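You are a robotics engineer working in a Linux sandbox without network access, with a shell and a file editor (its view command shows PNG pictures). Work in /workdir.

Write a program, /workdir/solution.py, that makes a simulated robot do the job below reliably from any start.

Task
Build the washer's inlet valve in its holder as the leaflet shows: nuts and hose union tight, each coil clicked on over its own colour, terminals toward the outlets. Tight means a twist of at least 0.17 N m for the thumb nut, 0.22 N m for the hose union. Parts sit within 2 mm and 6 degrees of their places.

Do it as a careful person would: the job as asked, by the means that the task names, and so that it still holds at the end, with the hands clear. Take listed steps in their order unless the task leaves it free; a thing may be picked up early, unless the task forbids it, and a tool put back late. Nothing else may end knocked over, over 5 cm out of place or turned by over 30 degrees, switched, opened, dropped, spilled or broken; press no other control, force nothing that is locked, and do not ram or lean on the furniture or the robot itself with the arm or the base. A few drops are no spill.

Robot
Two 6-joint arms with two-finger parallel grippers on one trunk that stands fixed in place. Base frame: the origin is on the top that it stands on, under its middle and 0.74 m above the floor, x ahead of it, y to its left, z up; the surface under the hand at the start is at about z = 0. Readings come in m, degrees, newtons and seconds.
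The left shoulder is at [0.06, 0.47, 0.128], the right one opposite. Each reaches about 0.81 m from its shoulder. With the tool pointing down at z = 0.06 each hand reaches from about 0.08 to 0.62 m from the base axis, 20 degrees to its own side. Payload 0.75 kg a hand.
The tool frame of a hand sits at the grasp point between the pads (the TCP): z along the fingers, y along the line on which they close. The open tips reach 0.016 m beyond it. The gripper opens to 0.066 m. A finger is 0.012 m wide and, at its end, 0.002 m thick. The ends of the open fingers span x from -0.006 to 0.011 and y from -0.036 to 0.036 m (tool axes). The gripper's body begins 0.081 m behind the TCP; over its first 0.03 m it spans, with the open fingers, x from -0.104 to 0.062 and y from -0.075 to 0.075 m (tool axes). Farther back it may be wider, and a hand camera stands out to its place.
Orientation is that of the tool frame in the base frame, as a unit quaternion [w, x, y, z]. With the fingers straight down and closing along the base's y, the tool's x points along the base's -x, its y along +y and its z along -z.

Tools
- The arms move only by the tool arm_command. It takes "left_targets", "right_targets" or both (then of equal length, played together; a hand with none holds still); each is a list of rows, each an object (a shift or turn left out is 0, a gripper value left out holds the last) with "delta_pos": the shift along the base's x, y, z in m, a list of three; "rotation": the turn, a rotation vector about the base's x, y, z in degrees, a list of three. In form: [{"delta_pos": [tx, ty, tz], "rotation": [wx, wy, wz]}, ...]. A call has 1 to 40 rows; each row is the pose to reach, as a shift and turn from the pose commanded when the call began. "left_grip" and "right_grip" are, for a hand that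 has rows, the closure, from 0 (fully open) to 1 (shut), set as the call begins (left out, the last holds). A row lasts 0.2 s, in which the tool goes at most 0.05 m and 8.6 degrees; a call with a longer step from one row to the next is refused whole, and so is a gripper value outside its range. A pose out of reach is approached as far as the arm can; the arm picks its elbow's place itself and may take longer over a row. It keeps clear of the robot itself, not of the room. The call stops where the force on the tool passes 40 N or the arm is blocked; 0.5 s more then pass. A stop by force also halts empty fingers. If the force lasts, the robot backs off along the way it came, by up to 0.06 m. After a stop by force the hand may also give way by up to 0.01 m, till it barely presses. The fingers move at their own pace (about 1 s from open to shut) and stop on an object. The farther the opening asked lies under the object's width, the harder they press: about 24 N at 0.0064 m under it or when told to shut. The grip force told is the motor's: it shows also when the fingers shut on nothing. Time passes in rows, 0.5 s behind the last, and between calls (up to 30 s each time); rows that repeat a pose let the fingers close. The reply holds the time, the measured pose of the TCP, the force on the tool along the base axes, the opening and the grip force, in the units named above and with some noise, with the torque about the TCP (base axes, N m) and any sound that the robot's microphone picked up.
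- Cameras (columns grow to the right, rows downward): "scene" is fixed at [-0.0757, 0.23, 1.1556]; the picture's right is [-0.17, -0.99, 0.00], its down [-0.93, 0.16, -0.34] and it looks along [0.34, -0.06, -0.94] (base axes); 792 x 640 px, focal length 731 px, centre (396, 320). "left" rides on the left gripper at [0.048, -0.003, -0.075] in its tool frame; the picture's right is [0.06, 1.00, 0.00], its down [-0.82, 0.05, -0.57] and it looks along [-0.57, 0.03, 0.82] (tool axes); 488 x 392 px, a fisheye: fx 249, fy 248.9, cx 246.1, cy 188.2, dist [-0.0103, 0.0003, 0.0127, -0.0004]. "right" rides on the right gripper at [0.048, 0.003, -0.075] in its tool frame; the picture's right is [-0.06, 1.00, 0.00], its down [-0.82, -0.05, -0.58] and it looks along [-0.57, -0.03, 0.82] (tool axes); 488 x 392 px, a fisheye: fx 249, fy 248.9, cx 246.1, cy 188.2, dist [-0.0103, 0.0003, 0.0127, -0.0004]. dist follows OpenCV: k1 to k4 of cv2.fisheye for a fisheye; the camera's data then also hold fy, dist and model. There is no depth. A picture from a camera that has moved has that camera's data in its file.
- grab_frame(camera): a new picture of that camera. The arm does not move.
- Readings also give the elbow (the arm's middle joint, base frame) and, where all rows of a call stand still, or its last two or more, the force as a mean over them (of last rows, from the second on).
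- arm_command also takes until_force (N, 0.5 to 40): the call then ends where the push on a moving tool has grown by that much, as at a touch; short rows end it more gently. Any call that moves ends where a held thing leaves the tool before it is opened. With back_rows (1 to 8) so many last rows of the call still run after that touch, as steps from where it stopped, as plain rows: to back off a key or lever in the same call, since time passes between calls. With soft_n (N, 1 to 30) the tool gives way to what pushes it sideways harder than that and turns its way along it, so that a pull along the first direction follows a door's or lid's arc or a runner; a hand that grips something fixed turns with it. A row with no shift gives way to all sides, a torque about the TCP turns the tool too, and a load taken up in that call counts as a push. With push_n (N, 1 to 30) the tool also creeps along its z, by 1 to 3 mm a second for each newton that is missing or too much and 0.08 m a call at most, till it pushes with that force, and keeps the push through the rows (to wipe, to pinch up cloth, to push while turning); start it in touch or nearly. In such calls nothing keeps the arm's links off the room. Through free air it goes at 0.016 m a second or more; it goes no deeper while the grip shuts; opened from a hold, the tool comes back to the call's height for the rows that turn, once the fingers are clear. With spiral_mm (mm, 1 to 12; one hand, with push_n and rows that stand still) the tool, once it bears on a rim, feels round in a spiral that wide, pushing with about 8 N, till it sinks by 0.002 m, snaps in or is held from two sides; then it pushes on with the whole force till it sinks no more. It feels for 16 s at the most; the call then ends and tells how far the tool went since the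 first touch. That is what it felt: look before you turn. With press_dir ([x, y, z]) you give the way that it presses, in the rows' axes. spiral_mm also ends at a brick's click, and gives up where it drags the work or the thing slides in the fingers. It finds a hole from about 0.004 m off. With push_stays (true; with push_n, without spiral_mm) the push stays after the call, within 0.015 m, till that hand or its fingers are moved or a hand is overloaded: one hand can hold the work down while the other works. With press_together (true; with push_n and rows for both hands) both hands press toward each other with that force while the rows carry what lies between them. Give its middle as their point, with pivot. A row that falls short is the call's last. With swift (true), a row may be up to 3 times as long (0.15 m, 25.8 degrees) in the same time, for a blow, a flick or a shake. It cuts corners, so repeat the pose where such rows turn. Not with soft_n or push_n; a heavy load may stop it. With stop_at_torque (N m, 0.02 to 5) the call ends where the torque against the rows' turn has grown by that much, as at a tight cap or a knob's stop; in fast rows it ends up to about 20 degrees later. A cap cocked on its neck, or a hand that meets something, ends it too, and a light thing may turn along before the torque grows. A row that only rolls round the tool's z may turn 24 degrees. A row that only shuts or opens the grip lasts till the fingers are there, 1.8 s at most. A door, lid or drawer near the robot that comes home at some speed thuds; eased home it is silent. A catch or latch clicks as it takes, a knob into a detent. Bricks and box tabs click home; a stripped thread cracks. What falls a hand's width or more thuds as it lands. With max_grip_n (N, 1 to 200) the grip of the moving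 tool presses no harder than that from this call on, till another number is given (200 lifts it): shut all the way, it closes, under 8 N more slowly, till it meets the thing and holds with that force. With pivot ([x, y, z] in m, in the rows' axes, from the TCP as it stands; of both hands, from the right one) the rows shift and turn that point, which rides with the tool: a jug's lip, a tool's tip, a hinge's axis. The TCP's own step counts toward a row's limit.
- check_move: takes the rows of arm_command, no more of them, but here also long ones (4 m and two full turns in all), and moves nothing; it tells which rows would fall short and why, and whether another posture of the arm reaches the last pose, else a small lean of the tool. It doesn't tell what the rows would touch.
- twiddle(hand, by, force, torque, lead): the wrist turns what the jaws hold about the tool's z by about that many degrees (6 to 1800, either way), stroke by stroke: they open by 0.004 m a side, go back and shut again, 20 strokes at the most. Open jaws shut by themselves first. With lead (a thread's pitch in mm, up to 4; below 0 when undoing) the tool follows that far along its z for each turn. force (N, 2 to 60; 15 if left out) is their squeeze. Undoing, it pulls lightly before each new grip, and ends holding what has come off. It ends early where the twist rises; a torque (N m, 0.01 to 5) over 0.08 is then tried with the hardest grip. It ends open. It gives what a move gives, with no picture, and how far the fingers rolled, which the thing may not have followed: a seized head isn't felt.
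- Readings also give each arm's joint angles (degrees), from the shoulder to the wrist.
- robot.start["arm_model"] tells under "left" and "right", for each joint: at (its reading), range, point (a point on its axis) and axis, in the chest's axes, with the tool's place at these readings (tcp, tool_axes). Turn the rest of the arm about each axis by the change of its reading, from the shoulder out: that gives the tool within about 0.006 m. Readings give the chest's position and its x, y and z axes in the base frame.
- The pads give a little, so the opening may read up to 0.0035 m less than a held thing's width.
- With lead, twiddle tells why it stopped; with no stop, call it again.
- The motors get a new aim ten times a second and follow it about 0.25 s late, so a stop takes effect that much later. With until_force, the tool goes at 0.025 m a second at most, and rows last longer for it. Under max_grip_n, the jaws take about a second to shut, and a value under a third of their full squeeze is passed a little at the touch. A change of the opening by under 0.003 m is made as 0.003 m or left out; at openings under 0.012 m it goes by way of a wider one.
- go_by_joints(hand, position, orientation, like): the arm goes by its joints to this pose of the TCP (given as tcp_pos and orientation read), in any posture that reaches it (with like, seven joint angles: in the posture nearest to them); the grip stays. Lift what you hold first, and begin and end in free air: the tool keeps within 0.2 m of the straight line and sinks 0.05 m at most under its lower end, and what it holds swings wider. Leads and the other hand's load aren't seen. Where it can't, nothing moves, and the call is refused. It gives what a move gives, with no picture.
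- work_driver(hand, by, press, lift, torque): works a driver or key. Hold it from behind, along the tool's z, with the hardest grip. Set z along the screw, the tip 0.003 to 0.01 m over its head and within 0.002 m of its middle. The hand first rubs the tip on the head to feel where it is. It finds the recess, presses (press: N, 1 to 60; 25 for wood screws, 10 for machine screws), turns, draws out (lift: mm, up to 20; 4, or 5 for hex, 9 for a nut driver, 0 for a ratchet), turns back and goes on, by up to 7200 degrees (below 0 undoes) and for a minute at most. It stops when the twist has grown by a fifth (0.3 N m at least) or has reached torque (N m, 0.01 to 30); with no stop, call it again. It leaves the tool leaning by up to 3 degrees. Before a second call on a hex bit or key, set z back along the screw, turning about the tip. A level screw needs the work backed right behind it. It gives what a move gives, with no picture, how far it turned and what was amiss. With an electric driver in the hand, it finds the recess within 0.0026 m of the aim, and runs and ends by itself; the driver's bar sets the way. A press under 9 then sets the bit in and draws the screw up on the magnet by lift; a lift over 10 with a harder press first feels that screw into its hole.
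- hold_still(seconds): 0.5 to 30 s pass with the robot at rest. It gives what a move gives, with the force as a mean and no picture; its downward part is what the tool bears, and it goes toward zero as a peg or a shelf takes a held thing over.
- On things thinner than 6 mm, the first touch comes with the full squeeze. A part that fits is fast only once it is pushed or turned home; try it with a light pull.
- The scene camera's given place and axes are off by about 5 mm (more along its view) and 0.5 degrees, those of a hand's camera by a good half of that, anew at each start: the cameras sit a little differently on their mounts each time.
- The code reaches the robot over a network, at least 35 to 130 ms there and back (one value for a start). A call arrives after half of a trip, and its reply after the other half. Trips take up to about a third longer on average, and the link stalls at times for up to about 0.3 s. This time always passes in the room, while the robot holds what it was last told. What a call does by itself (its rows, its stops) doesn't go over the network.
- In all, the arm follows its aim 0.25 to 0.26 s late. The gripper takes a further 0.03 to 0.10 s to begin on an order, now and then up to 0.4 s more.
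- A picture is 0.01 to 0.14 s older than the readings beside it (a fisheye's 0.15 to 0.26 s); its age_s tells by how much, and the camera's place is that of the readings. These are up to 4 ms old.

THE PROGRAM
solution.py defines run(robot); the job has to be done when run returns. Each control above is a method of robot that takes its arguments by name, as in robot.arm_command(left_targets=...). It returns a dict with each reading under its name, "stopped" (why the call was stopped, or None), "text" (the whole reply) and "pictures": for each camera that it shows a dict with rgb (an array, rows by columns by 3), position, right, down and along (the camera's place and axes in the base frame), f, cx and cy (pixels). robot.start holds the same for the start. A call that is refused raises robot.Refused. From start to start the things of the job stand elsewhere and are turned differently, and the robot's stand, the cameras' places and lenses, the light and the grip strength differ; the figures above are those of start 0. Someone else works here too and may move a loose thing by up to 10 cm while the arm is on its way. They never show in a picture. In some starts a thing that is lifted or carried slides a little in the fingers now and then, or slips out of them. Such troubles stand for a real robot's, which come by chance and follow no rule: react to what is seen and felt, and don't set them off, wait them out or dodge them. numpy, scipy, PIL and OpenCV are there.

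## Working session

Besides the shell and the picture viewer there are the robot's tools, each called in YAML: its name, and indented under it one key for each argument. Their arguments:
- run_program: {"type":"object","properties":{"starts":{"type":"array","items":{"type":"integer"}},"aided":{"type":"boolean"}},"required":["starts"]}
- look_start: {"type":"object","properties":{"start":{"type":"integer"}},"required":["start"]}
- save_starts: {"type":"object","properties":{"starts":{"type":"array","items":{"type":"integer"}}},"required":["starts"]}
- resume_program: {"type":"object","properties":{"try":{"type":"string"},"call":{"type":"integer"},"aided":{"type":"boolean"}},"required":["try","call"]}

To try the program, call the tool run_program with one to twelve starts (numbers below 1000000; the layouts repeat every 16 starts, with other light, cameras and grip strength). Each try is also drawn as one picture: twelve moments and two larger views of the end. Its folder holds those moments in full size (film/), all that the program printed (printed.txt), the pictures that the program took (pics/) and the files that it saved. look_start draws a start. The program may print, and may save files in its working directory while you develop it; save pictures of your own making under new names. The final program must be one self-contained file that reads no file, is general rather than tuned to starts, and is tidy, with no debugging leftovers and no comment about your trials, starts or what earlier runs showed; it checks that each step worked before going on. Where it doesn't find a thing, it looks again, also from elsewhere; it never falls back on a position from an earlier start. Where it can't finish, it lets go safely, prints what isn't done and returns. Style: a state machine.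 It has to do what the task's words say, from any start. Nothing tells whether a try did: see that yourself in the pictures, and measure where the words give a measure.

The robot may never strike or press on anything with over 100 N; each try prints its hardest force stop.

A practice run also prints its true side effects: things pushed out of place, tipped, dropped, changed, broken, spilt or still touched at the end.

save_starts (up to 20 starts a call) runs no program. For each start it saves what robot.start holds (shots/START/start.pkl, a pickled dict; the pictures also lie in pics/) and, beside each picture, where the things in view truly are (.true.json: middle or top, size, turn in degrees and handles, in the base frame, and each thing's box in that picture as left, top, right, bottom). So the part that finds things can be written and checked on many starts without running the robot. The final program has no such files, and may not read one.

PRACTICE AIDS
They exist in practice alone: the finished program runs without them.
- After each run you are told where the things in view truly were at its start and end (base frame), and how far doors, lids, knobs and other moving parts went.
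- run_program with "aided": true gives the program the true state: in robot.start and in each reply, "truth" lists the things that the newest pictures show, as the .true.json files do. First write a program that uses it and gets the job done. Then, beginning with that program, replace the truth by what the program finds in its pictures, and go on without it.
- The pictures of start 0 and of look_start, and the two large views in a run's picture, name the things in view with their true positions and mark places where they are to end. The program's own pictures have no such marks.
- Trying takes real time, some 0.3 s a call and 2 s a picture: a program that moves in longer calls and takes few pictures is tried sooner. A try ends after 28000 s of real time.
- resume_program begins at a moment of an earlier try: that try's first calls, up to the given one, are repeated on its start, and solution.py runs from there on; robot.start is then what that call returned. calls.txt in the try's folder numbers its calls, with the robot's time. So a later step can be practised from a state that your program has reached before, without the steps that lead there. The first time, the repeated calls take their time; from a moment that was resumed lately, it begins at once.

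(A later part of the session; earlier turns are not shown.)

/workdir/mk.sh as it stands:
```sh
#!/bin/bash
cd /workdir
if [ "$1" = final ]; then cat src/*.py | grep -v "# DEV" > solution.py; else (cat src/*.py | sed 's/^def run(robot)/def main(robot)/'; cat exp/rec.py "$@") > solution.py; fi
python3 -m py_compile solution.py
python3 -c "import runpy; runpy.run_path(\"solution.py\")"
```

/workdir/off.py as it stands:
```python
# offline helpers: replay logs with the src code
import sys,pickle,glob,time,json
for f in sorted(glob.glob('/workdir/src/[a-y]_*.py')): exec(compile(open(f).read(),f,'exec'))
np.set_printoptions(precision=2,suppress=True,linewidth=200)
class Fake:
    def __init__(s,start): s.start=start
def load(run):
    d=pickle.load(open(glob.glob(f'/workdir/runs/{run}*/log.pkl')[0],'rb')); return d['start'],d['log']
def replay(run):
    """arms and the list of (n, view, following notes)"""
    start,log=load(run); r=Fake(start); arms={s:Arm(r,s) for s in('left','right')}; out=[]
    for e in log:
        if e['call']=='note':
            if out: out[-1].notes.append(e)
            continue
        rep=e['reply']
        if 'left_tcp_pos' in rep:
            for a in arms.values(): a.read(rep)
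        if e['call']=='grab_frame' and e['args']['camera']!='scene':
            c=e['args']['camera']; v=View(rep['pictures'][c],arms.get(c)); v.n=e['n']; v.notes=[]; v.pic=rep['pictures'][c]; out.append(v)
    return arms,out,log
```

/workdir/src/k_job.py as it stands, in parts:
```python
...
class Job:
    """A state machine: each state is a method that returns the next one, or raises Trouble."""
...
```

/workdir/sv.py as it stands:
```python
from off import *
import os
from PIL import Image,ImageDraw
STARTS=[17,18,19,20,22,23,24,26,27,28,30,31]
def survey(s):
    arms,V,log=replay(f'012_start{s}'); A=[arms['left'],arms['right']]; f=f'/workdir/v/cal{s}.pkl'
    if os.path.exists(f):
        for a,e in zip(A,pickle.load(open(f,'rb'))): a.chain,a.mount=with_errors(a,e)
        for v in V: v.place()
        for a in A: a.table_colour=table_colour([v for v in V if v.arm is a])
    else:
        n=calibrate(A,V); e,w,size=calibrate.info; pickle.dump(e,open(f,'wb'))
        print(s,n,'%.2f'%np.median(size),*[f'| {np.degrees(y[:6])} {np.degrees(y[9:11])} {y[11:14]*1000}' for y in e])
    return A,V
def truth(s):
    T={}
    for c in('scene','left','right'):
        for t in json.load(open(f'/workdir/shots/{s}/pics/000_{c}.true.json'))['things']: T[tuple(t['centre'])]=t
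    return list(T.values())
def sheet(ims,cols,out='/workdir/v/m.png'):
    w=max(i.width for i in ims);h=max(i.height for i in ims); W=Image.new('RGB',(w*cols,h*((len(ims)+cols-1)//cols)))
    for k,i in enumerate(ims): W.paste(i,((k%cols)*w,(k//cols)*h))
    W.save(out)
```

```bash
cd /workdir && cat src/f_kinds.py src/h_room.py src/i_steps.py src/j_find.py src/z_run.py
```

```text
# ---------------------------------------------------------------- the things of the job

class Kind:
    """A kind of thing: its shape, the heights of its telling edges, and spots (mm) that show its colour."""

    def __init__(self, name, shape, levels, spots, period=0, step=1.5):
        self.name, self.shape, self.levels = name, shape, np.array(levels) * MM
        self.spots = np.array(spots, float) * MM
        self.period = period * DEG          # the turn after which it looks the same; 0 if round
        self.step, self.scale = step * MM, np.ones(3)

    def squashed(self, share):
        """The same kind, pressed together along its y to this share of its width."""
        other = copy.copy(self)
        other.scale = np.array([1, share, 1])
        return other

    def edges(self, eye):
        """Points on the edges that it shows to the eye, and the edges' directions there."""
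        eye = eye / self.scale
        points, ways = joined(piece.edges(eye, self.step) for piece in self.shape)
        shown = ~hidden(self.shape, eye, points)
        return points[shown] * self.scale, unit(ways[shown] * self.scale)

    @cached_property
    def outline(self):
        """Points all over its edges."""
        return joined(piece.edges(EZ, 4 * MM) for piece in self.shape)[0]

    def alike(self, pose):
        """The poses in which it looks as in this one."""
        return [pose @ upright(0, 0, 0, yaw) for yaw in np.arange(0, 359 * DEG, self.period or 15 * DEG)]

    @cached_property
    def radius(self):
        return np.hypot(*self.outline[:, :2].T).max()

    @cached_property
    def height(self):
        return self.outline[:, 2].max()


def spots_round(radius, z):
    return [(radius * np.cos(a), radius * np.sin(a), z) for a in np.arange(8) * np.pi / 4]


BORES = (-40, 0, 40)
STUDS = (-80, 80)
INLET = 62

HOLDER = Kind("holder", [Box((-118, 118), (-73, 73), (0, 11.8)), Box((-20, 20), (-71, -61), (11.8, 22))]
              + [Ring(3, 12, x, y) for x in (-100, 100) for y in (-60, 60)]
              + [Box((s * 97.7, s * 108), (-45, 15), (11.8, 24.8), rims=(1,)) for s in (-1, 1)]
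              + [Box((s * 64, s * 94.7), (-15 + t * 21.5, -15 + t * 30), (11.8, 24.8), rims=(1,))
                 for s in (-1, 1) for t in (-1, 1)],
              (11.8, 24.8), [(x, y, 12) for x in (-40, 0, 40) for y in (-30, 0, 30, 55)], 360, 4)
BODY = Kind("body", [Box((-94, 94), (-18, 18), (0, 23.8), 2), Box((-16, 16), (18, 77.7), (0, 17), 2),
                     Rod(13, (17, 45.1), 0, INLET, rims=(1,)), Ring(9.3, 45.1, 0, INLET)]
            + [piece for x in BORES for piece in (
                Ring(12.1, 23.8, x), Rod(6.6, (-25.5, -18), x, 8.5, rims=(0,), along_y=True),
                Rod(5.6, (-40, -25.5), x, 8.5, rims=(0,), along_y=True))]
            + [piece for x in STUDS for piece in (
                Box((x - 12, x + 12), (-12, 12), (23.8, 27.8), rims=(1,)), Rod(3, (27.8, 47.3), x, rims=(1,)))],
            (23.8, 45.1), [(x, y, 24) for x in (-60, -20, 20, 60) for y in (-12, 12)], 360, 2.5)
DIAPHRAGM = Kind("diaphragm", [Rod(11.5, (0, 3)), Rod(6, (3, 15.7), rims=(1,)), Ring(4, 15.7)],
                 (3, 15.7), spots_round(9.5, 3))
RACK = Kind("rack", [Box((-85, 85), (-20, 20), (0, 14))], (14,), [(x, 13, 14) for x in (-45, 0, 45)], 180, 4)
STAND = Kind("stand", [Box((s * 54, s * 66), (-24.5, 24.5), (0, 14)) for s in (-1, 1)], (14,), [], 180, 4)
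PLUNGER = Kind("plunger", [Rod(3.5, (0, 29.7))], (29.7,), [(0, 0, 29.7)], step=0.6)
TUBE = Kind("guide tube", [Rod(11.5, (0, 4.5), rims=()), Rod(15, (4.5, 8.4)), Rod(8.65, (8.4, 41), rims=(1,))],
            (8.4, 41), spots_round(4, 42))
PLATE = Kind("clamp plate", [Box((-92.5, 92.5), (-16, 16), (0, 4), 5)] + [Ring(9.6, 4, x) for x in BORES]
             + [Ring(4, 4, x) for x in STUDS], (4,), [(x, y, 4) for x in (-60, -20, 20, 60) for y in (-9, 9)], 180, 2.5)
NUT = Kind("thumb nut", [Rod(7.6, (0, 4), rims=()), Rod(11, (4, 13.8)), Ring(3, 13.8)], (13.8,), spots_round(7, 14))
STRAINER = Kind("strainer", [Rod(8.6, (0, 13), rims=(0,)), Rod(12, (13, 15.3)), Rod(6, (15.3, 27), rims=(1,)),
                             Ring(3.6, 27)], (15.3, 27), spots_round(9.5, 15.3))
SEAL = Kind("seal", [Rod(11.9, (0.9, 4.8)), Ring(6.9, 4.8)], (4.8,), spots_round(9.5, 5))
UNION = Kind("hose union", [Rod(17.5, (0, 19)), Rod(8.5, (19, 42.3), rims=(1,)), Ring(6.6, 42.3)],
             (19, 42.3), spots_round(14, 19))
COIL = Kind("coil", [Box((-15, 15), (-15, 15), (0, 26), 4), Ring(9.1, 26), Box((-9, 9), (-23, -15), (4, 17))],
            (17, 26), spots_round(12, 26), 360)


class Thing:
    def __init__(self, kind, pose, support=1.0):
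        self.kind, self.pose, self.support = kind, pose, support

    def hides(self, eye, points):
        inward = self.pose.inverse
        return hidden(self.kind.shape, inward(eye), inward(points))

    def distance(self, points):
        points = self.pose.inverse(points)
        return np.min([piece.distance(points) for piece in self.kind.shape], 0)

    def neighbours(self, things):
        return [other for other in things if other is not self
                and np.linalg.norm(other.pose.p - self.pose.p) < other.kind.radius + self.kind.radius + 0.05]

    @property
    def top(self):
        return self.pose.p[2] + self.kind.height


# ---------------------------------------------------------------- room for the hand

def hand_points(opening):
    """Points all over the gripper, in the tool's frame."""
    points = []
    for back in (0, 2, 4, 7, 10, 14, 19, 25, 32, 40, 50, 62, 78):
        xs = np.linspace(-0.6 - 0.36 * back, 30 if back > 55 else 7.9 + 0.18 * back, 3 + back // 10)
        ys = opening / 2 / MM + np.linspace(0, min(2 + 0.5 * back, 32), 2 + back // 12)
        points += [(x, side * y, 16.5 - back) for x in xs for y in ys for side in (-1, 1)]
    points += [(x, y, z) for x in np.linspace(-104, 62, 10) for y in np.linspace(-75, 75, 9) for z in (-81, -111)]
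    points += [(x, y, -66) for x in (35, 50, 65) for y in (-18, 0, 18)]
    return np.array(points) * MM


class Room:
    """The things that were found, and where the table is bare besides."""

    CELL = 4 * MM
    LOW, HIGH = np.array([-0.15, -0.65]), np.array([0.85, 0.75])
    LEAN = 0.3          # whatever else stands on the table (the leaflet) is taken to lean back by this much

    def __init__(self):
        self.things = []
        self.grid = np.stack(np.meshgrid(*map(np.arange, self.LOW, self.HIGH, [self.CELL] * 2), [0], indexing="ij"), -1)[:, :, 0]
        self.free = np.zeros(self.grid.shape[:2], np.float32)

    def map_table(self, views):
        bare, seen = np.zeros((2,) + self.free.shape)
        for view in views:
            pixels = view.pixels(self.grid)
            weight = sample(view.clear, pixels) * (((self.grid - view.pose.p) ** 2).sum(2) < 0.4 ** 2)
            bare, seen = bare + weight * sample(table_mask(view), pixels), seen + weight
        known = cv2.morphologyEx((bare > 0.3 * seen + 0.1).astype(np.uint8), cv2.MORPH_OPEN, np.ones((5, 5)))
        for thing in self.things:
            near = thing.distance(self.grid.reshape(-1, 3) + thing.pose.p[2] * EZ) < 16 * MM
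            known |= near.reshape(known.shape)
        known = cv2.morphologyEx(known, cv2.MORPH_CLOSE, np.ones((5, 5)))
        self.free = self.CELL * (cv2.distanceTransform(known, cv2.DIST_L2, 5) - cv2.distanceTransform(1 - known, cv2.DIST_L2, 5))

    def from_unknown(self, points):
        cells = (points[None, :, 1::-1] - self.LOW[::-1]) / self.CELL
        return sample(self.free, cells)[0] + self.LEAN * points[:, 2]

    def from_things(self, points, but=()):
        distance = np.full(len(points), 0.1)
        for thing in self.things:
            near = np.linalg.norm(points - thing.pose.p, axis=1) < thing.kind.radius + thing.kind.height + 0.04
            if thing not in but and near.any():
                distance[near] = np.minimum(distance[near], thing.distance(points[near]))
        return distance

    def of_kind(self, kind):
        return [thing for thing in self.things if thing.kind is kind]


class Grip:
    """How a kind of thing is taken: between which heights and across what width (mm), and in which ways.
    It is put in only with the hand at one of the pitches; a spare pitch will do to move it about on the table."""

    def __init__(self, span, width, pitches=(0,), spare=(), yaws=(0,), spots=((0, 0),), rolls=(0,), squeeze=66,
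                 turns=False):
        self.span, self.width, self.turns = np.array(span) * MM, width * MM, turns
        self.shut = max(width - squeeze, 0) * MM
        self.detour = 2.5 if spare else 6           # the cost beyond which setting it down halfway is weighed
        self.ways, self.spare_ways = (
            [(abs(pitch) / 25 + (abs(roll) / 8) ** 2 + np.hypot(*np.subtract(spot, spots[0])) / 15,
              self.tool_pose(np.array(spot) * MM, yaw * DEG, pitch * DEG, roll * DEG))
             for pitch in chosen for yaw in yaws for spot in spots for roll in rolls] for chosen in (pitches, spare))

    def tool_pose(self, spot, yaw, pitch, roll):
        """The tool's pose in the thing's frame."""
        axes = hand_axes(yaw, pitch) @ turn(roll * EX)
        middle = self.span.mean()
        depth = (middle - self.span[0] - 4.2 * MM * abs(np.sin(pitch)) - self.width / 2 * abs(np.sin(roll))) / np.cos(pitch)
        across = 0 if self.turns else 3.7 * MM - 0.09 * depth       # what is to be turned is held on the wrist's axis
        return Pose(np.r_[spot, middle] - axes @ (across, 0, 16.5 * MM - depth), axes)


PICK_GAP, PLACE_GAP = 5 * MM, 2.5 * MM      # between a finger and the thing, on the way down and up


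def stance_cost(arm, room, tool, opening, but):
    """How awkward it is for the hand to stand there and rise from there; infinite where it cannot."""
    points = tool(hand_points(opening))
    clearance = min(room.from_things(points + rise * EZ, but).min() for rise in (0, 12 * MM, 24 * MM))
    joints = arm.posture(tool) if clearance > 0.7 * MM else None
    if joints is None or arm.posture(tool.raised(0.04)) is None:
        return np.inf
    elbow, wrist = np.degrees(joints[[2, 5]])
    return (4 * np.exp(-clearance / (3 * MM)) + max(0.01 - room.from_unknown(points).min(), 0) / 0.01
            + (max(55 - elbow, 0, elbow - 140) / 15) ** 2 + (wrist / 150) ** 4)


class Route:
    """A way for one arm to bring a thing from where it is to a goal."""

    def __init__(self, cost, arm, hold, start, goal, relay=False):
        self.cost, self.arm, self.hold, self.start, self.goal, self.relay = cost, arm, hold, start, goal, relay


def routes(arm, room, thing, goal, grip, start=None, spare=False):
    """The arm's ways of doing that, best first."""
    found, start = [], start or thing.pose
    if max(arm.radius(start.p), arm.radius(goal.p)) < 0.72:
        for cost, hold in sorted(grip.ways + grip.spare_ways * spare, key=lambda way: way[0]):
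            if any(route.cost < cost + 0.6 for route in found):
                break
            ends = [sorted(((stance_cost(arm, room, pose @ hold, grip.width + 2 * gap, [thing]), k, pose)
                            for k, pose in enumerate(thing.kind.alike(end))), key=lambda entry: entry[:2])[:3]
                    for end, gap in ((start, PICK_GAP), (goal, PLACE_GAP))]
            found += [Route(cost + a + b, arm, hold, first, last) for a, _, first in ends[0] for b, _, last in ends[1]]
    return sorted((route for route in found if route.cost < np.inf), key=lambda route: route.cost)


def relays(giver, taker, room, thing, goal, grip):
    """The giver's ways of setting a thing down on the table where the taker can fetch it to the goal, best first."""
    spots = room.grid[::3, ::3].reshape(-1, 3)
    space = np.minimum(room.from_unknown(spots), room.from_things(spots + 5 * MM * EZ, [thing])) - thing.kind.radius
    reach = np.max([abs(np.linalg.norm(spots[:, :2] - arm.shoulder[:2], axis=1) - 0.35) for arm in (giver, taker)], 0)
    merit = np.minimum(space, 0.045) - reach + np.minimum(np.linalg.norm(spots, axis=1), 0.17) - (space < 0.015)
    found = []
    for _ in range(4):
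        spot = upright(*spots[merit.argmax(), :2], 0, goal.yaw)
        merit[np.linalg.norm(spots - spot.p, axis=1) < 0.04] = -np.inf
        first = routes(giver, room, thing, spot, grip, spare=True)
        second = first and routes(taker, room, thing, goal, grip, spot)
        found += [Route(route.cost + second[0].cost, giver, route.hold, route.start, route.goal, True)
                  for route in first if second]
        if any(route.cost < 3 for route in found):
            break
    return sorted(found, key=lambda route: route.cost)


# ---------------------------------------------------------------- the leaflet's steps

LEANS = (0, -15, -25, 15, 25, 35)
GRIPS = {
    BODY: Grip((4, 16.5), 32, (0, 10, 20), yaws=(90,), spots=((0, 30), (0, 33))),
    DIAPHRAGM: Grip((10, 16), 12, LEANS, squeeze=7.5),
    PLUNGER: Grip((17, 30), 7, LEANS),
    TUBE: Grip((25, 42), 17.3, LEANS),
    PLATE: Grip((-2.5, 6.5), 32, (0, 15, 25, 35), spots=((0, 0), (-12, 0)), rolls=(0, -8, 8)),
    NUT: Grip((3, 14), 22, spare=LEANS[1:], turns=True),
    STRAINER: Grip((18, 28), 12, LEANS),
    SEAL: Grip((0.5, 5.5), 24, spare=LEANS[1:], squeeze=2.7),
    UNION: Grip((4, 19), 35, spare=LEANS[1:], turns=True),
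    COIL: Grip((18, 26), 30, spare=LEANS[1:], yaws=(90, -90)),
}
THREADS = {NUT: (1 * MM, 0.17), UNION: (1.8 * MM, 0.22)}      # pitch, and twist when tight
STRADDLE = {BODY: (27, 24), DIAPHRAGM: (6, 16), PLUNGER: (0, 30), TUBE: (6, 42), PLATE: (22, 4), STRAINER: (6, 28),
            SEAL: (15, 5), COIL: (21, 26)}      # opening and height (mm) at which the fingertips can press a thing down


class Step:
    """One thing to put in. Its seat is in the body's frame; it meets its guide at entry above the seat, and comes to
    rest on its thread at rest above it."""

    def __init__(self, name, kind, seat, entry, rest=0.0):
        self.name, self.kind, self.seat = name, kind, Pose(np.array(seat) * MM)
        self.entry, self.rest = entry * MM, rest * MM


SIDES = {-80: "left", -40: "left", 0: "middle", 40: "right", 80: "right"}
BODY_IN_HOLDER = Pose((0, -15 * MM, 12 * MM))
STEPS = ([Step("valve body", BODY, (0, 0, 0), 13)]
         + [Step(SIDES[x] + " diaphragm", DIAPHRAGM, (x, 0, 15), 9) for x in BORES]
         + [Step(SIDES[x] + " plunger", PLUNGER, (x, 0, 21), 10) for x in BORES]
         + [Step(SIDES[x] + " guide tube", TUBE, (x, 0, 19.5), 31.5) for x in BORES]
         + [Step("clamp plate", PLATE, (0, 0, 28), 33.5)]
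         + [Step(SIDES[x] + " thumb nut", NUT, (x, 0, 32), 16, 5.7) for x in STUDS]
         + [Step("strainer", STRAINER, (0, INLET, 32), 13), Step("seal", SEAL, (0, INLET, 47.3), 12.5),
            Step("hose union", UNION, (0, INLET, 37.7), 8.5, 5.6)]
         + [Step(SIDES[x] + " coil", COIL, (x, 0, 32), 29.5) for x in (0, -40, 40)])


# ---------------------------------------------------------------- telling the things apart

def hue(colour):
    return np.angle(np.log(colour) @ np.exp(2j * np.pi * np.arange(3) / 3))


def coil_colour(coil):
    return "red" if hue(coil.colour) < 27 * DEG else "yellow" if hue(coil.colour) < 58 * DEG else "green"


def ring_colours(body, views):
    """The colours of the three outlets' rings, in the order of the bores."""
    hues = [hue(colour_of(body, views, np.array([(x + across, -22, 15.2) for across in (-1.5, 0, 1.5)]) * MM))
            for x in BORES]
    return [("red", "yellow", "green")[rank] for rank in np.argsort(np.argsort(hues))]


def coloured_like(kind, colour):
    """Whether a colour, in shares of the table's, is one that this kind of thing can have."""
    red, green = np.log(colour[:2] / colour[2])
    grey = 0.1 < red < 0.75 and abs(green - 0.4 * red) < 0.15
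    return {DIAPHRAGM: colour.max() < 0.45, STRAINER: red < -0.1 and colour[2] > 0.5,
            TUBE: grey and colour[0] > 1.2, UNION: grey and 0.6 < colour[0] < 1.9, PLATE: grey,
            NUT: red > 0.75 and green > 0.5 * red, SEAL: red > 0.8 and green < 0.65 * red,
            COIL: max(red, green) > 0.25}.get(kind, True)


def find(kind, candidates, views, count, taken):
    """Up to so many things of a kind that the views bear out, the surest first, apart from those taken."""
    def apart(thing, others):
        return all(other.distance(thing.pose([(0, 0, 0.75 * kind.height)]))[0] > 2 * MM for other in others)

    found = []
    for score, pose in candidates:
        if apart(Thing(kind, pose), taken):
            thing = seen_in(views, Thing(kind, pose), taken)
            if thing.support > 0.42 and coloured_like(kind, thing.colour):
                found.append((score + thing.support, thing))
    kept = []
    for _, thing in sorted(found, key=lambda entry: -entry[0]):
        if apart(thing, kept):
            kept.append(thing)
    return kept[:count]


def seen_in(views, thing, things):
    """A thing, with its colour, as the best of these views show it among the other things."""
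    views, blockers = best_views(thing.kind, thing.pose, views), thing.neighbours(things)
    seen = fit(thing.kind, thing.pose, views, blockers=blockers)
    seen.colour = colour_of(seen, views, blockers=blockers)
    return seen


def run(robot):
    Job(robot).run()
```

```bash
cd /workdir && cat src/b_shapes.py src/c_view.py src/g_see.py exp/rec.py exp/x.py
```

```text
# ---------------------------------------------------------------- shapes (given in mm)

class Ring:
    """A level circle that hides nothing, such as the rim of a hole."""

    def __init__(self, radius, z, x=0.0, y=0.0):
        self.radius, self.centre = radius * MM, np.array([x, y, z]) * MM

    def edges(self, eye, step):
        return circle_points(self.centre, self.radius, EX, EY, step)

    def hides(self, eye, points):
        return np.zeros(len(points), bool)

    def distance(self, points):
        return np.full(len(points), np.inf)


class Box:
    """A block, with its upright edges rounded off by corner; rims names the faces that show level edges."""

    def __init__(self, xs, ys, zs, corner=0.0, rims=(0, 1)):
        self.low, self.high = np.sort(np.array([xs, ys, zs]) * MM, axis=1).T
        self.corner, self.rims = corner * MM, rims

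    def edges(self, eye, step):
        (x0, y0, z0), (x1, y1, z1), trim = self.low, self.high, self.corner
        ends = [] if trim else [((x, y, z0), (x, y, z1)) for x in (x0, x1) for y in (y0, y1)]
        for z in np.array([z0, z1])[list(self.rims)]:
            ends += [((x0 + trim, y, z), (x1 - trim, y, z)) for y in (y0, y1)]
            ends += [((x, y0 + trim, z), (x, y1 - trim, z)) for x in (x0, x1)]
        return joined([line_points(np.array(start), np.array(end), step) for start, end in ends])

    def hides(self, eye, points):
        ray = points - eye + 1e-12
        a, b = (self.low + SKIN - eye) / ray, (self.high - SKIN - eye) / ray
        enter, leave = np.minimum(a, b).max(1), np.maximum(a, b).min(1)
        return (enter < leave) & (enter < 1) & (leave > 0)

    def distance(self, points):
        return signed_distance(np.maximum(self.low - points, points - self.high))


class Rod:
    """A cylinder along z (or along y, at height y then); rims names the ends that show an edge."""

    def __init__(self, radius, span, x=0.0, y=0.0, rims=(0, 1), along_y=False, sides=True):
        self.radius, self.span, self.rims, self.sides = radius * MM, np.array(span) * MM, rims, sides
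        self.u, self.v, self.axis = (EX, EZ, EY) if along_y else (EX, EY, EZ)
        self.foot = (x * self.u + y * self.v) * MM

    def edges(self, eye, step):
        found = [circle_points(self.foot + self.span[i] * self.axis, self.radius, self.u, self.v, step)
                 for i in self.rims]
        a, b = (eye - self.foot) @ self.u, (eye - self.foot) @ self.v
        if self.sides and np.hypot(a, b) > 1.5 * self.radius:
            spread = np.arccos(self.radius / np.hypot(a, b))
            for angle in np.arctan2(b, a) + np.array([-spread, spread]):
                side = self.foot + self.radius * (np.cos(angle) * self.u + np.sin(angle) * self.v)
                found.append(line_points(side + self.span[0] * self.axis, side + self.span[1] * self.axis, step))
        return joined(found)

    def hides(self, eye, points):
        axes = np.array([self.u, self.v, self.axis]).T
        start, ray = (eye - self.foot) @ axes, (points - eye) @ axes + 1e-12
        a, b = (ray[:, :2] ** 2).sum(1), ray[:, :2] @ start[:2]
        root = b * b - a * (start[:2] @ start[:2] - (self.radius - SKIN) ** 2)
        half = np.sqrt(np.maximum(root, 0))
        low, high = (self.span.min() + SKIN - start[2]) / ray[:, 2], (self.span.max() - SKIN - start[2]) / ray[:, 2]
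        enter = np.maximum((-b - half) / a, np.minimum(low, high))
        leave = np.minimum((-b + half) / a, np.maximum(low, high))
        return (root > 0) & (enter < leave) & (enter < 1) & (leave > 0)

    def distance(self, points):
        u, v, along = np.array([self.u, self.v, self.axis]) @ (points - self.foot).T
        return signed_distance(np.c_[np.hypot(u, v) - self.radius, np.maximum(self.span[0] - along, along - self.span[1])])


SKIN = 0.05 * MM


def signed_distance(beyond):
    return np.linalg.norm(np.maximum(beyond, 0), axis=1) + np.minimum(beyond.max(1), 0)


def joined(pairs):
    pairs = list(pairs) + [(np.zeros((0, 3)), np.zeros((0, 3)))]
    return np.vstack([pair[0] for pair in pairs]), np.vstack([pair[1] for pair in pairs])


def line_points(start, end, step):
    count = max(1, int(np.linalg.norm(end - start) / step + 0.377))
    share = (np.arange(count)[:, None] + 0.5) / count
    return start + share * (end - start), np.tile(unit(end - start), (count, 1))


def circle_points(centre, radius, u, v, step):
    count = max(12, int(2 * np.pi * radius / step))
    angle = np.arange(count)[:, None] * 2 * np.pi / count
    return centre + radius * (np.cos(angle) * u + np.sin(angle) * v), np.cos(angle) * v - np.sin(angle) * u


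def hidden(shape, eye, points):
    """Which points (in the shape's frame) the shape hides from the eye."""
    mask = np.zeros(len(points), bool)
    for piece in shape:
        mask |= piece.hides(eye, points)
    return mask


# ---------------------------------------------------------------- pictures

def camera_pose(picture):
    return Pose(picture["position"], squared_up(np.array([picture["right"], picture["down"], picture["along"]]).T))


class Lens:
    """Maps between a fisheye's pixels and rays in the camera's frame."""

    def __init__(self, picture):
        self.focal = np.array([picture["f"], picture["fy"]])
        self.centre = np.array([picture["cx"], picture["cy"]])
        self.dist = [float(k) for k in picture["dist"]]

    def stretch(self, angle):
        k, t = self.dist, angle * angle
        return 1 + t * (k[0] + t * (k[1] + t * (k[2] + t * k[3])))

    def pixels(self, points):
        off = np.hypot(points[..., 0], points[..., 1]) + 1e-12
        angle = np.minimum(np.arctan2(off, points[..., 2]), 1.5)
        return points[..., :2] * (angle * self.stretch(angle) / off)[..., None] * self.focal + self.centre

    def rays(self, pixels):
        flat = (np.asarray(pixels, float) - self.centre) / self.focal
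        off = np.linalg.norm(flat, axis=-1, keepdims=True) + 1e-12
        angle = off
        for _ in range(8):
            angle = off / self.stretch(angle)
        return np.concatenate([flat * np.sin(angle) / off, np.cos(angle)], -1)


FINGER = ([(-0.6, 0, 16.5), (7.9, 0, 16.5), (7.9, 1.2, 16.5), (15.5, 23, -28), (15.5, 60, -28), (0, 70, -90),
           (-40, 0, -110), (-26.5, 6, -56), (-7, 0.3, -2)],
          [(27.5, 5.5, -46), (29.5, 21, -49), (27, 26, -56), (0, 50, -90), (0, 5.5, -90)])     # outlines, in mm


class View:
    """A picture of a hand's camera, with the arm's readings at that time."""

    def __init__(self, picture, arm):
        self.arm, self.joints, self.opening = arm, arm.joints, arm.opening
        self.lens, self.rgb = Lens(picture), picture["rgb"]
        self.place()

    def place(self):
        """Works out where the camera truly was, by the arm's present calibration."""
        self.tool = self.arm.chain.pose(self.joints)
        self.pose = self.tool @ self.arm.mount
        self.__dict__.pop("clear", None)

    @cached_property
    def image(self):
        return cv2.GaussianBlur(self.rgb.astype(np.float32), (0, 0), 0.6)

    @cached_property
    def clear(self):
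        """1 where neither a finger nor the lens's rim hides the scene."""
        mask = np.zeros(self.rgb.shape[:2], np.uint8)
        cv2.circle(mask, tuple(int(c) for c in self.lens.centre), int(1.04 * self.lens.focal[0]), 1, -1)
        for outline in FINGER:
            corners = np.array(outline) * MM + (0, self.opening / 2, 0)
            points = np.vstack([line_points(a, b, 3 * MM)[0] for a, b in zip(corners, np.roll(corners, -1, 0))])
            for side in (-1, 1):
                pixels = self.lens.pixels(self.arm.mount.inverse(points * (1, side, 1)))
                cv2.fillPoly(mask, [pixels.round().astype(np.int32)], 0)
        return cv2.erode(mask, np.ones((7, 7)), borderValue=0).astype(np.float32)

    def pixels(self, points):
        return self.lens.pixels((np.asarray(points) - self.pose.p) @ self.pose.R)


def sample(image, pixels, how=cv2.INTER_LINEAR):
    """An image's values at a table of pixels (rows by columns by 2)."""
    return cv2.remap(image, pixels.astype(np.float32), None, how)


# ---------------------------------------------------------------- finding things by their edges

def in_sight(view, points, blockers=()):
    """The points' pixels, and which of them nothing is known to hide."""
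    pixels = view.pixels(points)
    shown = sample(view.clear, pixels[None])[0] > 0.99
    for thing in blockers:
        shown &= ~thing.hides(view.pose.p, points)
    return pixels, shown


def nearest_edges(view, pixels, normals, reach):
    """How many pixels along each normal the likeliest edge lies, and how sure an edge it is (0 to 1)."""
    steps = np.arange(-reach - 1.5, reach + 1.51, 0.5)
    lines = pixels[:, None] + steps[:, None] * normals[:, None]
    along = normals[:, None, ::-1] * (1, -1)
    profile = sum(sample(view.image, lines + k * along, cv2.INTER_CUBIC) for k in (-1, 0, 1)) / 3
    slope = np.linalg.norm(profile[:, 2:] - profile[:, :-2], axis=2)
    before, at, after = slope[:, :-2], slope[:, 1:-1], slope[:, 2:]
    merit = np.sqrt(at) * (at >= before) * (at > after) * np.exp(-0.85 * (steps[2:-2] / reach) ** 2)
    best = np.arange(len(pixels)), merit.argmax(1)
    contrast = at[best] * (merit[best] > 0) / (profile[:, 2:-2].mean(2)[best] + 60)
    offsets = steps[2:-2][best[1]] + 0.5 * np.clip(peak_offset(before[best], at[best], after[best]), -1, 1)
    return offsets, np.clip(contrast / 0.14, 0, 1) ** 2


FLAT = np.array([10 * MM, 10 * MM, 0.2 * MM, 0.1 * DEG, 0.1 * DEG, 10 * DEG])


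def fit(kind, pose, views, spread=FLAT, reaches=(4, 3, 2, 1.5, 1.5), blockers=(), axes=np.eye(3)):
    """The thing near this pose whose edges lie best on those in the views; spread (along axes) holds it back."""
    if not kind.period:
        spread = np.r_[spread[:5], 0.1 * DEG]
    both = np.kron(np.eye(2), axes)
    stiffness, guess, support = both @ np.diag(spread ** -2.0) @ both.T, pose, 0.0
    for reach in reaches:
        normal, pull, found, sought = stiffness.copy(), stiffness @ pose.way_to(guess), 0.0, 0
        for view in views:
            points, ways = kind.edges(pose.inverse(view.pose.p))
            points, ways = pose(points), ways @ pose.R.T
            pixels, shown = in_sight(view, points, blockers)
            if shown.sum() < 6:
                continue
            points, ways, pixels = points[shown], ways[shown], pixels[shown]
            slopes = np.stack([view.pixels(points + 1e-5 * axis) - pixels for axis in np.eye(3)], 1) / 1e-5
            along = np.einsum("nk,nkc->nc", ways, slopes)
            normals = unit(along[:, ::-1] * (1, -1) + 1e-9)
            offsets, sure = nearest_edges(view, pixels, normals, reach)
            shift = np.einsum("nkc,nc->nk", slopes, normals)
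            jacobian = np.hstack([shift, np.cross(points - pose.p, shift)])
            share = np.minimum(np.linalg.norm(along, axis=1) * kind.step / 3, 1)
            weights = share * sure / (1 + (offsets / (0.3 * reach + 0.2)) ** 2) ** 2
            normal += jacobian.T @ (jacobian * weights[:, None])
            pull += jacobian.T @ (weights * offsets)
            found, sought = found + (share * sure * np.exp(-offsets ** 2)).sum(), sought + share.sum()
        way = np.linalg.solve(normal, pull)
        pose, support = pose.moved(way[:3], way[3:]), found / (sought + 5)
    return Thing(kind, pose, support)


def best_fit(kind, poses, views, spread=FLAT, **options):
    """The best of the fits that begin at each of these poses."""
    return max((fit(kind, pose, views, spread, **options) for pose in poses), key=lambda thing: thing.support)


def colour_of(thing, views, spots=None, blockers=()):
    """The usual colour at a thing's spots, in shares of the table's."""
    points = thing.pose(thing.kind.spots if spots is None else spots)
    colours = [np.zeros((0, 3))]
    for view in views:
        pixels, shown = in_sight(view, points, [thing, *blockers])
        colours.append(sample(view.image, pixels[None])[0][shown] / view.arm.table_colour)
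    colours = np.vstack(colours)
    return np.median(colours, 0) if len(colours) else np.ones(3)


class EdgeMaps:
    """Level edges on which the views agree, as maps of a part of the table, one for each height asked for."""

    CELL = 1.25 * MM
    NEAR = 0.24         # how far from a camera's foot its picture is used

    def __init__(self, views, low, high):
        self.views, self.low, self.maps = views, np.array(low), {}
        self.size = np.ceil((np.array(high) - low) / self.CELL).astype(int)

    def at(self, height):
        """Edges as complex numbers whose angle is twice that of their normals."""
        level = round(height / MM)
        if level not in self.maps:
            total, weight = np.zeros(self.size, np.complex64), np.full(self.size, 1e-3, np.float32)
            for view in self.views:
                middle = (view.pose.p[:2] + 0.05 * view.pose.R[:2, 2] - self.low) / self.CELL
                first, last = (np.clip(middle + s * self.NEAR / self.CELL, 0, self.size).astype(int) for s in (-1, 1))
                if (last - first).min() < 8:
                    continue
                x, y = np.meshgrid(*(self.low[k] + self.CELL * np.arange(first[k], last[k]) for k in (0, 1)), indexing="ij")
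                points = np.stack([x, y, 0 * x + level * MM], -1)
                pixels = view.pixels(points)
                shade = np.log(sample(view.image, pixels) + 25)
                gx, gy = (cv2.Sobel(shade, -1, k, 1 - k, scale=1 / 8) for k in (0, 1))
                edges = ((gx + 1j * gy) ** 2).sum(2) / ((gx * gx + gy * gy).sum(2) + 0.07 ** 2)
                drop, squared = view.pose.p[2] - level * MM, ((points - view.pose.p) ** 2).sum(2)
                trust = sample(view.clear, pixels) * (0.15 * drop / np.maximum(squared, 0.15 * drop)) ** 2
                window = np.s_[first[0]:last[0], first[1]:last[1]]
                total[window] += trust * edges
                weight[window] += trust
            self.maps[level] = total / (weight + 0.05)
        return self.maps[level]

    def candidates(self, kind, z, count):
        """The likeliest poses of a kind of thing that stands at height z, each with its score."""
        pooled = 2 if kind.radius > 50 * MM else 1
        cell = pooled * self.CELL
        half = int(kind.radius / cell) + 2
        points, ways = kind.edges(EZ)
        layers = []
        for level in kind.levels:
            chosen = (np.abs(points[:, 2] - level) < 0.6 * MM) & (ways[:, 2] == 0)
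            parts = [cv2.blur(part(self.at(z + level)).copy(), (2 * pooled - 1,) * 2)[::pooled, ::pooled].copy()
                     for part in (np.real, np.imag)]
            layers.append((points[chosen, :2] @ (1, 1j), ways[chosen, :2] @ (1j, -1), parts))
        best, best_yaw = np.zeros((2,) + layers[0][2][0].shape, np.float32)
        for yaw in np.arange(0, kind.period or 1e-9, min(2 * cell / kind.radius, 10 * DEG)):
            score = 0
            for places, normals, parts in layers:
                places, pattern = places * np.exp(1j * yaw) / cell, np.zeros((2 * half + 1,) * 2, np.complex64)
                cells = tuple(np.round(part).astype(int) + half for part in (places.real, places.imag))
                np.add.at(pattern, cells, (normals * np.exp(1j * yaw)) ** 2)
                score += sum(cv2.filter2D(edges, -1, part.copy(), borderType=cv2.BORDER_CONSTANT)
                             for edges, part in zip(parts, (pattern.real, pattern.imag)))
            best_yaw[score > best] = yaw
            best = np.maximum(best, score)
        found, total = [], sum(len(layer[0]) for layer in layers)
        for _ in range(count):
            i, j = np.unravel_index(best.argmax(), best.shape)
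            found.append((best[i, j] / total, upright(*(self.low + cell * np.array([i, j])), z, best_yaw[i, j])))
            cv2.circle(best, (int(j), int(i)), int(12 * MM / cell), -1, -1)
        return found


def best_views(kind, pose, views, count=6):
    """The views that show a thing there largest and most fully."""
    def merit(view):
        return in_sight(view, pose(kind.outline))[1].mean() ** 2 / np.linalg.norm(view.pose.p - pose.p) ** 2

    return sorted(views, key=merit, reverse=True)[:count]


# ---- development recorder
import pickle as _pk, traceback as _tb, time as _time, io as _io, glob as _glob, sys as _sys
RESUME = None   # (run folder, checkpoint number)
STOP = None     # stop when this many steps are built
class Rec:
    def __init__(s, robot):
        s._r = robot; s.start = robot.start; s.Refused = robot.Refused; s.log = []; s.n = 0; s.t = 0
    def __getattr__(s, name):
        f = getattr(s._r, name)
        def g(**k):
            r = f(**k); s.n += 1; s.t = r.get('time_s', s.t)
            s.log.append({'n': s.n, 'call': name, 'args': k, 'reply': r}); return r
        return g
    def note(s, **k): s.log.append({'n': s.n, 'call': 'note', **k})
    def save(s): _pk.dump({'start': s.start, 'log': s.log}, open('log.pkl', 'wb'))
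def _fmt(x):
    if isinstance(x, Thing): return '%s %s y%.1f s%.2f' % (x.kind.name, np.round(x.pose.p * 1000, 1), x.pose.yaw / DEG, x.support)
    if isinstance(x, np.ndarray) and x.shape == (6,): return '[%.1f %.1f %.1f | %.1f %.1f %.1f]' % (*(x[:3] * 1000), *np.degrees(x[3:]))
    if isinstance(x, (float, np.floating)): return '%.4g' % x if abs(x) < .1 else '%.2f' % x
    return str(x)
_print = print
def say(*a):
    with open('say.txt', 'a') as f: _print('%d/%.0f' % (REC.n, REC.t), *map(_fmt, a), file=f)
def tell(*a): say('!!', *a); _print('%d' % REC.n, *[str(x)[:300] for x in a], flush=True)
def extra(arm): return [line[:90] for line in arm.reply["text"].split("\n") if not line.startswith(("left", "right", "chest", "time"))]
class _P(_pk.Pickler):
    def persistent_id(s, o):
        if o is REC: return ('rec',)
        if isinstance(o, type) and globals().get(o.__name__) is o and o.__module__ == Pose.__module__: return ('g', o.__name__)
        if isinstance(o, Kind): return ('g', next(k for k, v in globals().items() if v is o))
        if isinstance(o, Step) and o in STEPS: return ('step', STEPS.index(o))
        if isinstance(o, Grip): return ('grip', next(k for k, v in globals().items() if isinstance(v, Kind) and GRIPS.get(v) is o))
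        if isinstance(o, View):
            if not hasattr(o, 'file'):
                o.file = 'view%d_%d.pkl' % (REC.n, id(o)); d = {k: v for k, v in o.__dict__.items() if k not in ('image', 'clear', 'arm')}
                _P(open(o.file, 'wb')).dump((o.arm.side, d))
            return ('view', o.file)
    def reducer_override(s, o):
        if not isinstance(o, type) and type(o).__module__ == Pose.__module__ and hasattr(o, '__dict__') and not callable(type(o).__dict__.get('__get__')) and type(o).__name__ in globals():
            return object.__new__, (type(o),), o.__dict__
        return NotImplemented
class _U(_pk.Unpickler):
    views = {}
    def persistent_load(s, p):
        if p[0] == 'rec': return REC
        if p[0] == 'g': return globals()[p[1]]
        if p[0] == 'step': return STEPS[p[1]]
        if p[0] == 'grip': return GRIPS[globals()[p[1]]]
        if p[1] not in _U.views:
            side, d = _U(open(_glob.glob('/workdir/runs/*/' + p[1])[0], 'rb')).load(); v = object.__new__(View); v.__dict__.update(d); v.side = side; _U.views[p[1]] = v
        return _U.views[p[1]]
def restore(folder, n):
    job, name = _U(open(_glob.glob('/workdir/runs/%s*/ck%d_*.pkl' % (folder, n))[-1], 'rb')).load()
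    for v in _U.views.values(): v.arm = job.arms[v.side == 'right']
    return job, name
class Stop(BaseException): pass
def checkpoint(job, state):
    if not _glob.glob('ck%d_*.pkl' % REC.n): _P(open('ck%d_%s.pkl' % (REC.n, state.__name__), 'wb')).dump((job, state.__name__))
    if STOP is not None and len(job.built) >= STOP and state.__name__ == 'choose': raise Stop
def run(robot):
    rec = Rec(robot); globals()['REC'] = rec; globals()['print'] = tell
    np.set_printoptions(precision=2, suppress=True, linewidth=200)
    try:
        if RESUME and robot.start['time_s'] > 1:
            job, name = restore(*RESUME); rec.n = RESUME[1]; job.__dict__.pop('survey', 0); job.begin = getattr(job, name); globals().get('patch', id)(job); job.run()
        else: main(rec)
    except Stop: pass
    except Exception: _print(_tb.format_exc()[-1500:])
    rec.save()
Job.PATIENCE=4
```

```bash
cd /workdir && ./mk.sh exp/x.py && time OMP_NUM_THREADS=1 python3 rm.py 30 2>&1 | tail -30; cat rm.py; ls runs | tail -8; df -h /workdir | tail -1
```

```text
start 30 True 23 s
  body l1.5(9); hragm l2.7(0)[5s]; hragm l2.7(0)[5s]; hragm l3.4(14); unger l0.9(0); unger r1.2(0); unger r0.6(0);  tube l0.3(0);  tube l0.3(0);  tube l0.9(0); plate r2.8(0); b nut r2.8R(0); b nut l2.1(0); b nut r1.5(0); ainer l1.5(14); seal r1.9R(0)[3s]; seal l1.7(0); union r0.4R(0); union l0.4(0); coil r1.4(0); coil r2.2R(0); coil l2.2(0); coil r2.2(0)
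# offline: take_stock + choose for every step on the saved surveys
exec(open("/workdir/off.py").read()); exec(open("/workdir/sv.py").read().replace("from off import *",""))
exec(open('/workdir/exp/rec.py').read())
class _R: start=None; Refused=Exception
REC=Rec(_R())
def job_of(s):
    A,V=survey(s); j=object.__new__(Job); j.arms=A; j.arm=A[0]; j.room,j.built,j.todo=Room(),[],list(STEPS); j.surveys=1; j.thing=j.held=None; j.rings=['red','yellow','green']
    ok=j.take_stock(V,TABLE); j.room.map_table(V); return j,ok
if __name__=='__main__':
  _say=say
  for s in map(int,sys.argv[1:]):
    t0=time.time(); say=lambda *a:0; j,ok=job_of(s); print('start',s,ok,'%.0f s'%(time.time()-t0)); out=[]
    while j.todo:
        t0=time.time()
        try: j.choose()
        except Trouble as e: out.append('%s: %s'%(j.todo.pop(0).name,e)); continue
        r=j.route; out.append('%s %s%.1f%s(%d)%s'%(j.step.kind.name[-5:],r.arm.side[0],r.cost,'R'*r.relay,heading_and_lean(r.hold.R)[1][:2].round(2).__abs__().max()/DEG,'[%.0fs]'%(time.time()-t0) if time.time()-t0>3 else '')); j.thing.pose=r.goal
        if not r.relay: j.built.append(j.thing); j.todo.pop(0); j.thing=None
        if len(out)>30: break
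    print('  '+'; '.join(out),flush=True)
027_start32
027_start33
027_start34
027_start35
028_start32
028_start33
028_start34
028_start35
/dev/vda        252G  5.4G   76G   7% /
real	0m57.956s
user	0m57.598s
sys	0m0.889s
```

```bash
cd /workdir && ls runs/028_start34 | grep ck | sort -V | tail -30 | tr '\n' ' '; echo; ls runs/028_start32 | grep ck | sort -V | tail -12 | tr '\n' ' '; echo; ls runs/028_start35 | grep ck | sort -V | tail -12 | tr '\n' ' '; echo; grep -n "stroke\|regrip\|tight" runs/028_start34/say.txt | tail -30
```

```text
ck709_put_in.pkl ck724_recover.pkl ck725_carry.pkl ck730_put_in.pkl ck740_let_go.pkl ck743_check.pkl ck746_choose.pkl ck759_carry.pkl ck764_put_in.pkl ck813_recover.pkl ck814_carry.pkl ck819_put_in.pkl ck828_recover.pkl ck829_carry.pkl ck834_put_in.pkl ck857_let_go.pkl ck860_check.pkl ck876_choose.pkl ck885_carry.pkl ck890_set_down.pkl ck898_choose.pkl ck917_carry.pkl ck922_put_in.pkl ck930_screw.pkl ck1014_screw.pkl ck1040_screw.pkl ck1066_screw.pkl ck1092_screw.pkl ck1103_give_up.pkl ck1106_finish.pkl 
ck551_check.pkl ck567_recover.pkl ck570_search.pkl ck583_choose.pkl ck597_carry.pkl ck602_put_in.pkl ck618_let_go.pkl ck621_check.pkl ck637_recover.pkl ck640_search.pkl ck653_survey.pkl ck760_choose.pkl 
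ck281_choose.pkl ck288_recover.pkl ck291_search.pkl ck303_choose.pkl ck311_recover.pkl ck314_search.pkl ck326_choose.pkl ck337_recover.pkl ck340_search.pkl ck352_choose.pkl ck361_give_up.pkl ck364_finish.pkl 
197:937/1656 regrip 1 [-0.47 -0.02  9.37] 0.0209
198:938/1664 stroke True -319.11 [-0.93  0.15  8.84] 0.0209 [-0.03, -0.13, -0.02] []
199:946/1677 regrip 4 [-0.34  0.19  7.48] 0.0207
200:947/1685 stroke True -319.49 [-0.58 -0.13  7.04] 0.0207 [0.04, -0.08, 0.07] []
201:951/1692 regrip 0 [-0.42 -0.13  7.41] 0.0207
202:952/1699 stroke True -319.37 [-0.64 -0.2   7.21] 0.0205 [0.12, -0.03, 0.04] []
203:962/1714 regrip 6 [-0.56  0.19  5.89] 0.0209
204:963/1722 stroke True -319.79 [-1.33  0.18  5.17] 0.0209 [0.21, -0.02, 0.02] []
205:971/1735 regrip 4 [-0.14 -0.55  4.9 ] 0.0207
206:972/1743 stroke True -319.42 [-0.25 -0.32  4.51] 0.0207 [0.05, -0.07, -0.03] []
207:976/1751 regrip 0 [-0.44 -0.19  4.42] 0.0207
208:977/1758 stroke True -319.40 [-0.27 -0.26  3.92] 0.0207 [0.08, -0.02, -0.01] []
209:981/1765 regrip 0 [-0.58 -0.44  4.28] 0.0209
210:982/1772 stroke False -264.38 [-0.12 -0.48  3.87] 0.0205 [-0.02, 0.01, -0.11] ['stopped in row 23 (left hand): the torque grew by the amount asked; the commanded pose is ']
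211:988/1781 regrip 2 [-0.4  -0.17  2.72] 0.0205
212:990/1788 stroke False -83.71 [-18.11  -1.62   0.48] 0 [0.01, -0.01, -0.02] ['stopped in row 8 (left hand): the held thing left the tool; the commanded pose is now the ']
213:1014/1819 regrip 20 [-9.02 -9.41  5.2 ] 0
215:1040/1850 regrip 20 [-9.31 -6.91  6.71] 0
217:1066/1880 regrip 20 [-14.77  -4.83   2.42] 0
219:1092/1911 regrip 20 [-8.13 -7.56 13.47] 0
```

```bash
cd /workdir && cat > exp/x.py <<'E'
Job.PATIENCE=3
RESUME=('028_start34',930)
STOP=13
E
./mk.sh exp/x.py
```

```text
(no output)
```

resume_program:
  try: "028_start34"
  call: 930
  aided: true

```text
start 34: the program ran to its end; ended at 1993 s after 177 calls; force stops 0; side effects: none; picture: runs/029_start34/film.png
truly, at the start (base frame, m): valve body middle [0.418, 0.372, 0.024], turned -90.0 degrees; diaphragm middle [0.19, 0.253, 0.008], turned -72.0 degrees; plunger middle [0.207, -0.112, 0.02], turned -89.0 degrees; guide tube middle [0.418, 0.191, 0.021], turned -103.0 degrees; diaphragm middle [0.299, 0.267, 0.008], turned -71.0 degrees; plunger middle [0.208, -0.152, 0.02], turned -89.0 degrees; guide tube middle [0.319, 0.318, 0.021], turned -64.0 degrees; diaphragm middle [0.159, 0.344, 0.008], turned -108.0 degrees; plunger middle [0.208, -0.192, 0.02], turned -89.0 degrees; guide tube middle [0.304, 0.388, 0.021], turned -79.0 degrees; clamp plate middle [0.573, -0.123, 0.016], turned -98.0 degrees; inlet strainer middle [0.215, 0.464, 0.014], turned -115.0 degrees; seal ring middle [0.209, -0.239, 0.025], turned -89.0 degrees; red coil middle [0.34, -0.221, 0.013], turned -84.0 degrees; yellow coil middle [0.319, -0.082, 0.013], turned -74.0 degrees; green coil middle [0.334, -0.165, 0.013], turned -100.0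 degrees
truly, at the end (base frame, m): valve body middle [0.309, 0.08, 0.036], turned -90.0 degrees; guide tube middle [0.29, 0.12, 0.052], turned -132.0 degrees; guide tube middle [0.29, 0.08, 0.052], turned -116.0 degrees; guide tube middle [0.289, 0.041, 0.052], turned -169.0 degrees; clamp plate middle [0.29, 0.081, 0.042], turned -90.0 degrees; inlet strainer middle [0.215, 0.464, 0.014], turned -115.0 degrees; seal ring middle [0.208, -0.239, 0.025], turned -89.0 degrees; red coil middle [0.34, -0.221, 0.013], turned -84.0 degrees; yellow coil middle [0.319, -0.082, 0.013], turned -74.0 degrees; green coil middle [0.334, -0.165, 0.013], turned -100.0 degrees; thumb nut middle [0.29, 0.16, 0.052], turned -86.0 degrees; thumb nut middle [0.289, 0.0, 0.052], turned -72.0 degrees; hose union middle [0.432, -0.188, 0.021], turned -71.0 degrees; plunger block middle [0.206, -0.177, 0.013], turned -89.0 degrees; plate rest middle [0.573, -0.123, 0.007], turned -98.0 degrees; leaflet middle [0.641, 0.401, 0.133], turned -94.0 degrees
```

```bash
cd /workdir; cut -c1-200 runs/029_start34/say.txt; cat runs/029_start34/printed.txt
```

```text
938/1657 regrip 1 [-0.16 -1.08  9.38] 0.0209
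939/1666 stroke False -319.20 [-0.97 -0.33  8.79] 0.0209 [0.15, 0.0, 0.01]
946/1677 regrip 3 [-0.5  -0.69  8.63] 0.0207
947/1684 stroke False -319.50 [-0.87 -0.25  8.23] 0.0207 [0.02, -0.13, -0.02]
952/1693 regrip 1 [-0.09 -1.06  7.74] 0.0205
953/1700 stroke False -319.21 [ 0.16 -0.47  7.13] 0.0205 [-0.01, -0.1, 0.05]
960/1712 regrip 3 [-0.52  0.06  5.35] 0.0209
961/1718 stroke False -319.19 [-0.62  0.02  4.74] 0.0209 [-0.07, -0.17, 0.07]
966/1726 regrip 1 [-0.23 -0.54  4.72] 0.0207
967/1733 stroke False -319.38 [-0.74 -0.5   4.23] 0.0205 [0.04, -0.16, 0.03]
973/1742 regrip 2 [-0.57 -0.44  3.36] 0.0207
974/1749 stroke False -319.22 [-0.88 -0.13  2.86] 0.0207 [0.22, -0.06, 0.03]
979/1757 regrip 1 [-0.41 -0.16  2.47] 0.0209
980/1763 stroke True -263.10 [-0.02  0.23  2.04] 0.0205 [-0.01, 0.05, -0.2]
987/1773 regrip 3 [-0.58 -0.26  1.7 ] 0.0205
988/1775 tighten 1 3.01 [-0.14 -0.1   1.61] 0.0207 [-0.05, -0.06, -0.11] stopped in row 3 (left hand): the torque grew by the amount asked; the commanded pose is now the measured one
995/1783 regrip 3 [-0.24 -0.21  2.97] 0.0207
996/1786 tighten 2 26.81 [0.14 1.24 3.05] 0.0207 [0.02, 0.07, -0.11] stopped in row 7 (left hand): the torque grew by the amount asked; the commanded pose is now the measured one
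1002/1794 placed 0.65 [-0.8 0.1 -0.6 | -1.1 1.5 0.0]
1002/1794 == right thumb nut right 2.52  r 0.58 0.52 lean [ 0. -0.]
1006/1809 look thumb nut [468.4 -55.9   0.1] y45.0 s0.74 [-0.1 0.2 -0.0 | 0.0 -0.0 0.0]
1018/1824 gripped 8 0.0209 27.40 0.74 [0.4 0.3 2.1 | -0.1 0.1 -1.4] [-0.2 0.0 0.1 | -0.0 -0.6 -0.0]
1021/1828 in hand 0.79 0.0209 [0.0 -0.0 -0.1 | -0.0 -0.0 -0.0]
1024/1833 in hand 0.70 0.0209 [-0.2 -0.0 0.4 | -0.0 0.0 -0.0]
1024/1833 body 0.53 [-0.5 0.1 0.0 | 0.0 -0.0 -0.2]
1030/1841 hover 5 [0.3 -0.1 19.3 | 0.2 -0.3 -0.6]
1031/1843 dip [-0.1 -0.5 13.9 | -0.4 -0.1 -0.5] [-4.2, -7.0, -1.4]
1035/1850 down [0.8 0.7 0.2 | 0.1 -0.2 -0.2] [0.6, 1.6, 11.5]
1044/1860 regrip 2 [-0.32 -0.49  9.12] 0.0205
1045/1866 stroke False 319.47 [-0.54 -0.86  8.32] 0.0205 [0.03, 0.04, 0.0]
1051/1876 regrip 2 [0.13 0.34 6.51] 0.0209
1052/1882 stroke False 318.93 [-0.58 -0.15  6.73] 0.0209 [-0.02, -0.03, 0.05]
1057/1891 regrip 1 [ 0.34 -0.09  6.1 ] 0.0209
1058/1897 stroke False 319.50 [-0.66  0.21  5.83] 0.0205 [0.17, -0.21, 0.03]
1063/1906 regrip 1 [0.38 0.02 5.35] 0.0205
1064/1912 stroke False 319.45 [-0.66  0.44  5.15] 0.0205 [-0.02, 0.06, 0.03]
1070/1922 regrip 2 [ 0.05 -0.37  4.54] 0.0209
1071/1928 stroke False 319.32 [-0.48 -0.28  5.38] 0.0209 [-0.14, -0.11, 0.07]
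1076/1937 regrip 1 [ 0.2  -0.23  5.47] 0.0205
1077/1943 stroke False 319.07 [-0.54  0.    4.7 ] 0.0205 [-0.16, -0.06, 0.05]
1084/1954 regrip 3 [0.45 0.24 4.56] 0.0209
1085/1960 stroke True 308.89 [ 0.43 -0.94  4.17] 0.0205 [0.07, -0.02, -0.19]
1094/1974 regrip 5 [-0.51 -0.98  1.43] 0.0209
1095/1977 tighten 1 18.07 [-1.71 -1.59  1.81] 0.0207 [0.21, -0.09, -0.06] stopped in row 7 (right hand): the torque grew by the amount asked; the commanded pose is now the measured one
1100/1983 regrip 1 [ 0.29 -0.37  3.84] 0.0207
1101/1985 tighten 2 11.60 [-0.33 -0.58  3.45] 0.0207 [0.22, -0.03, -0.1] stopped in row 4 (right hand): the torque grew by the amount asked; the commanded pose is now the measured one
1107/1993 placed 0.48 [-0.3 -0.9 0.6 | 0.3 -3.4 -0.0]
```

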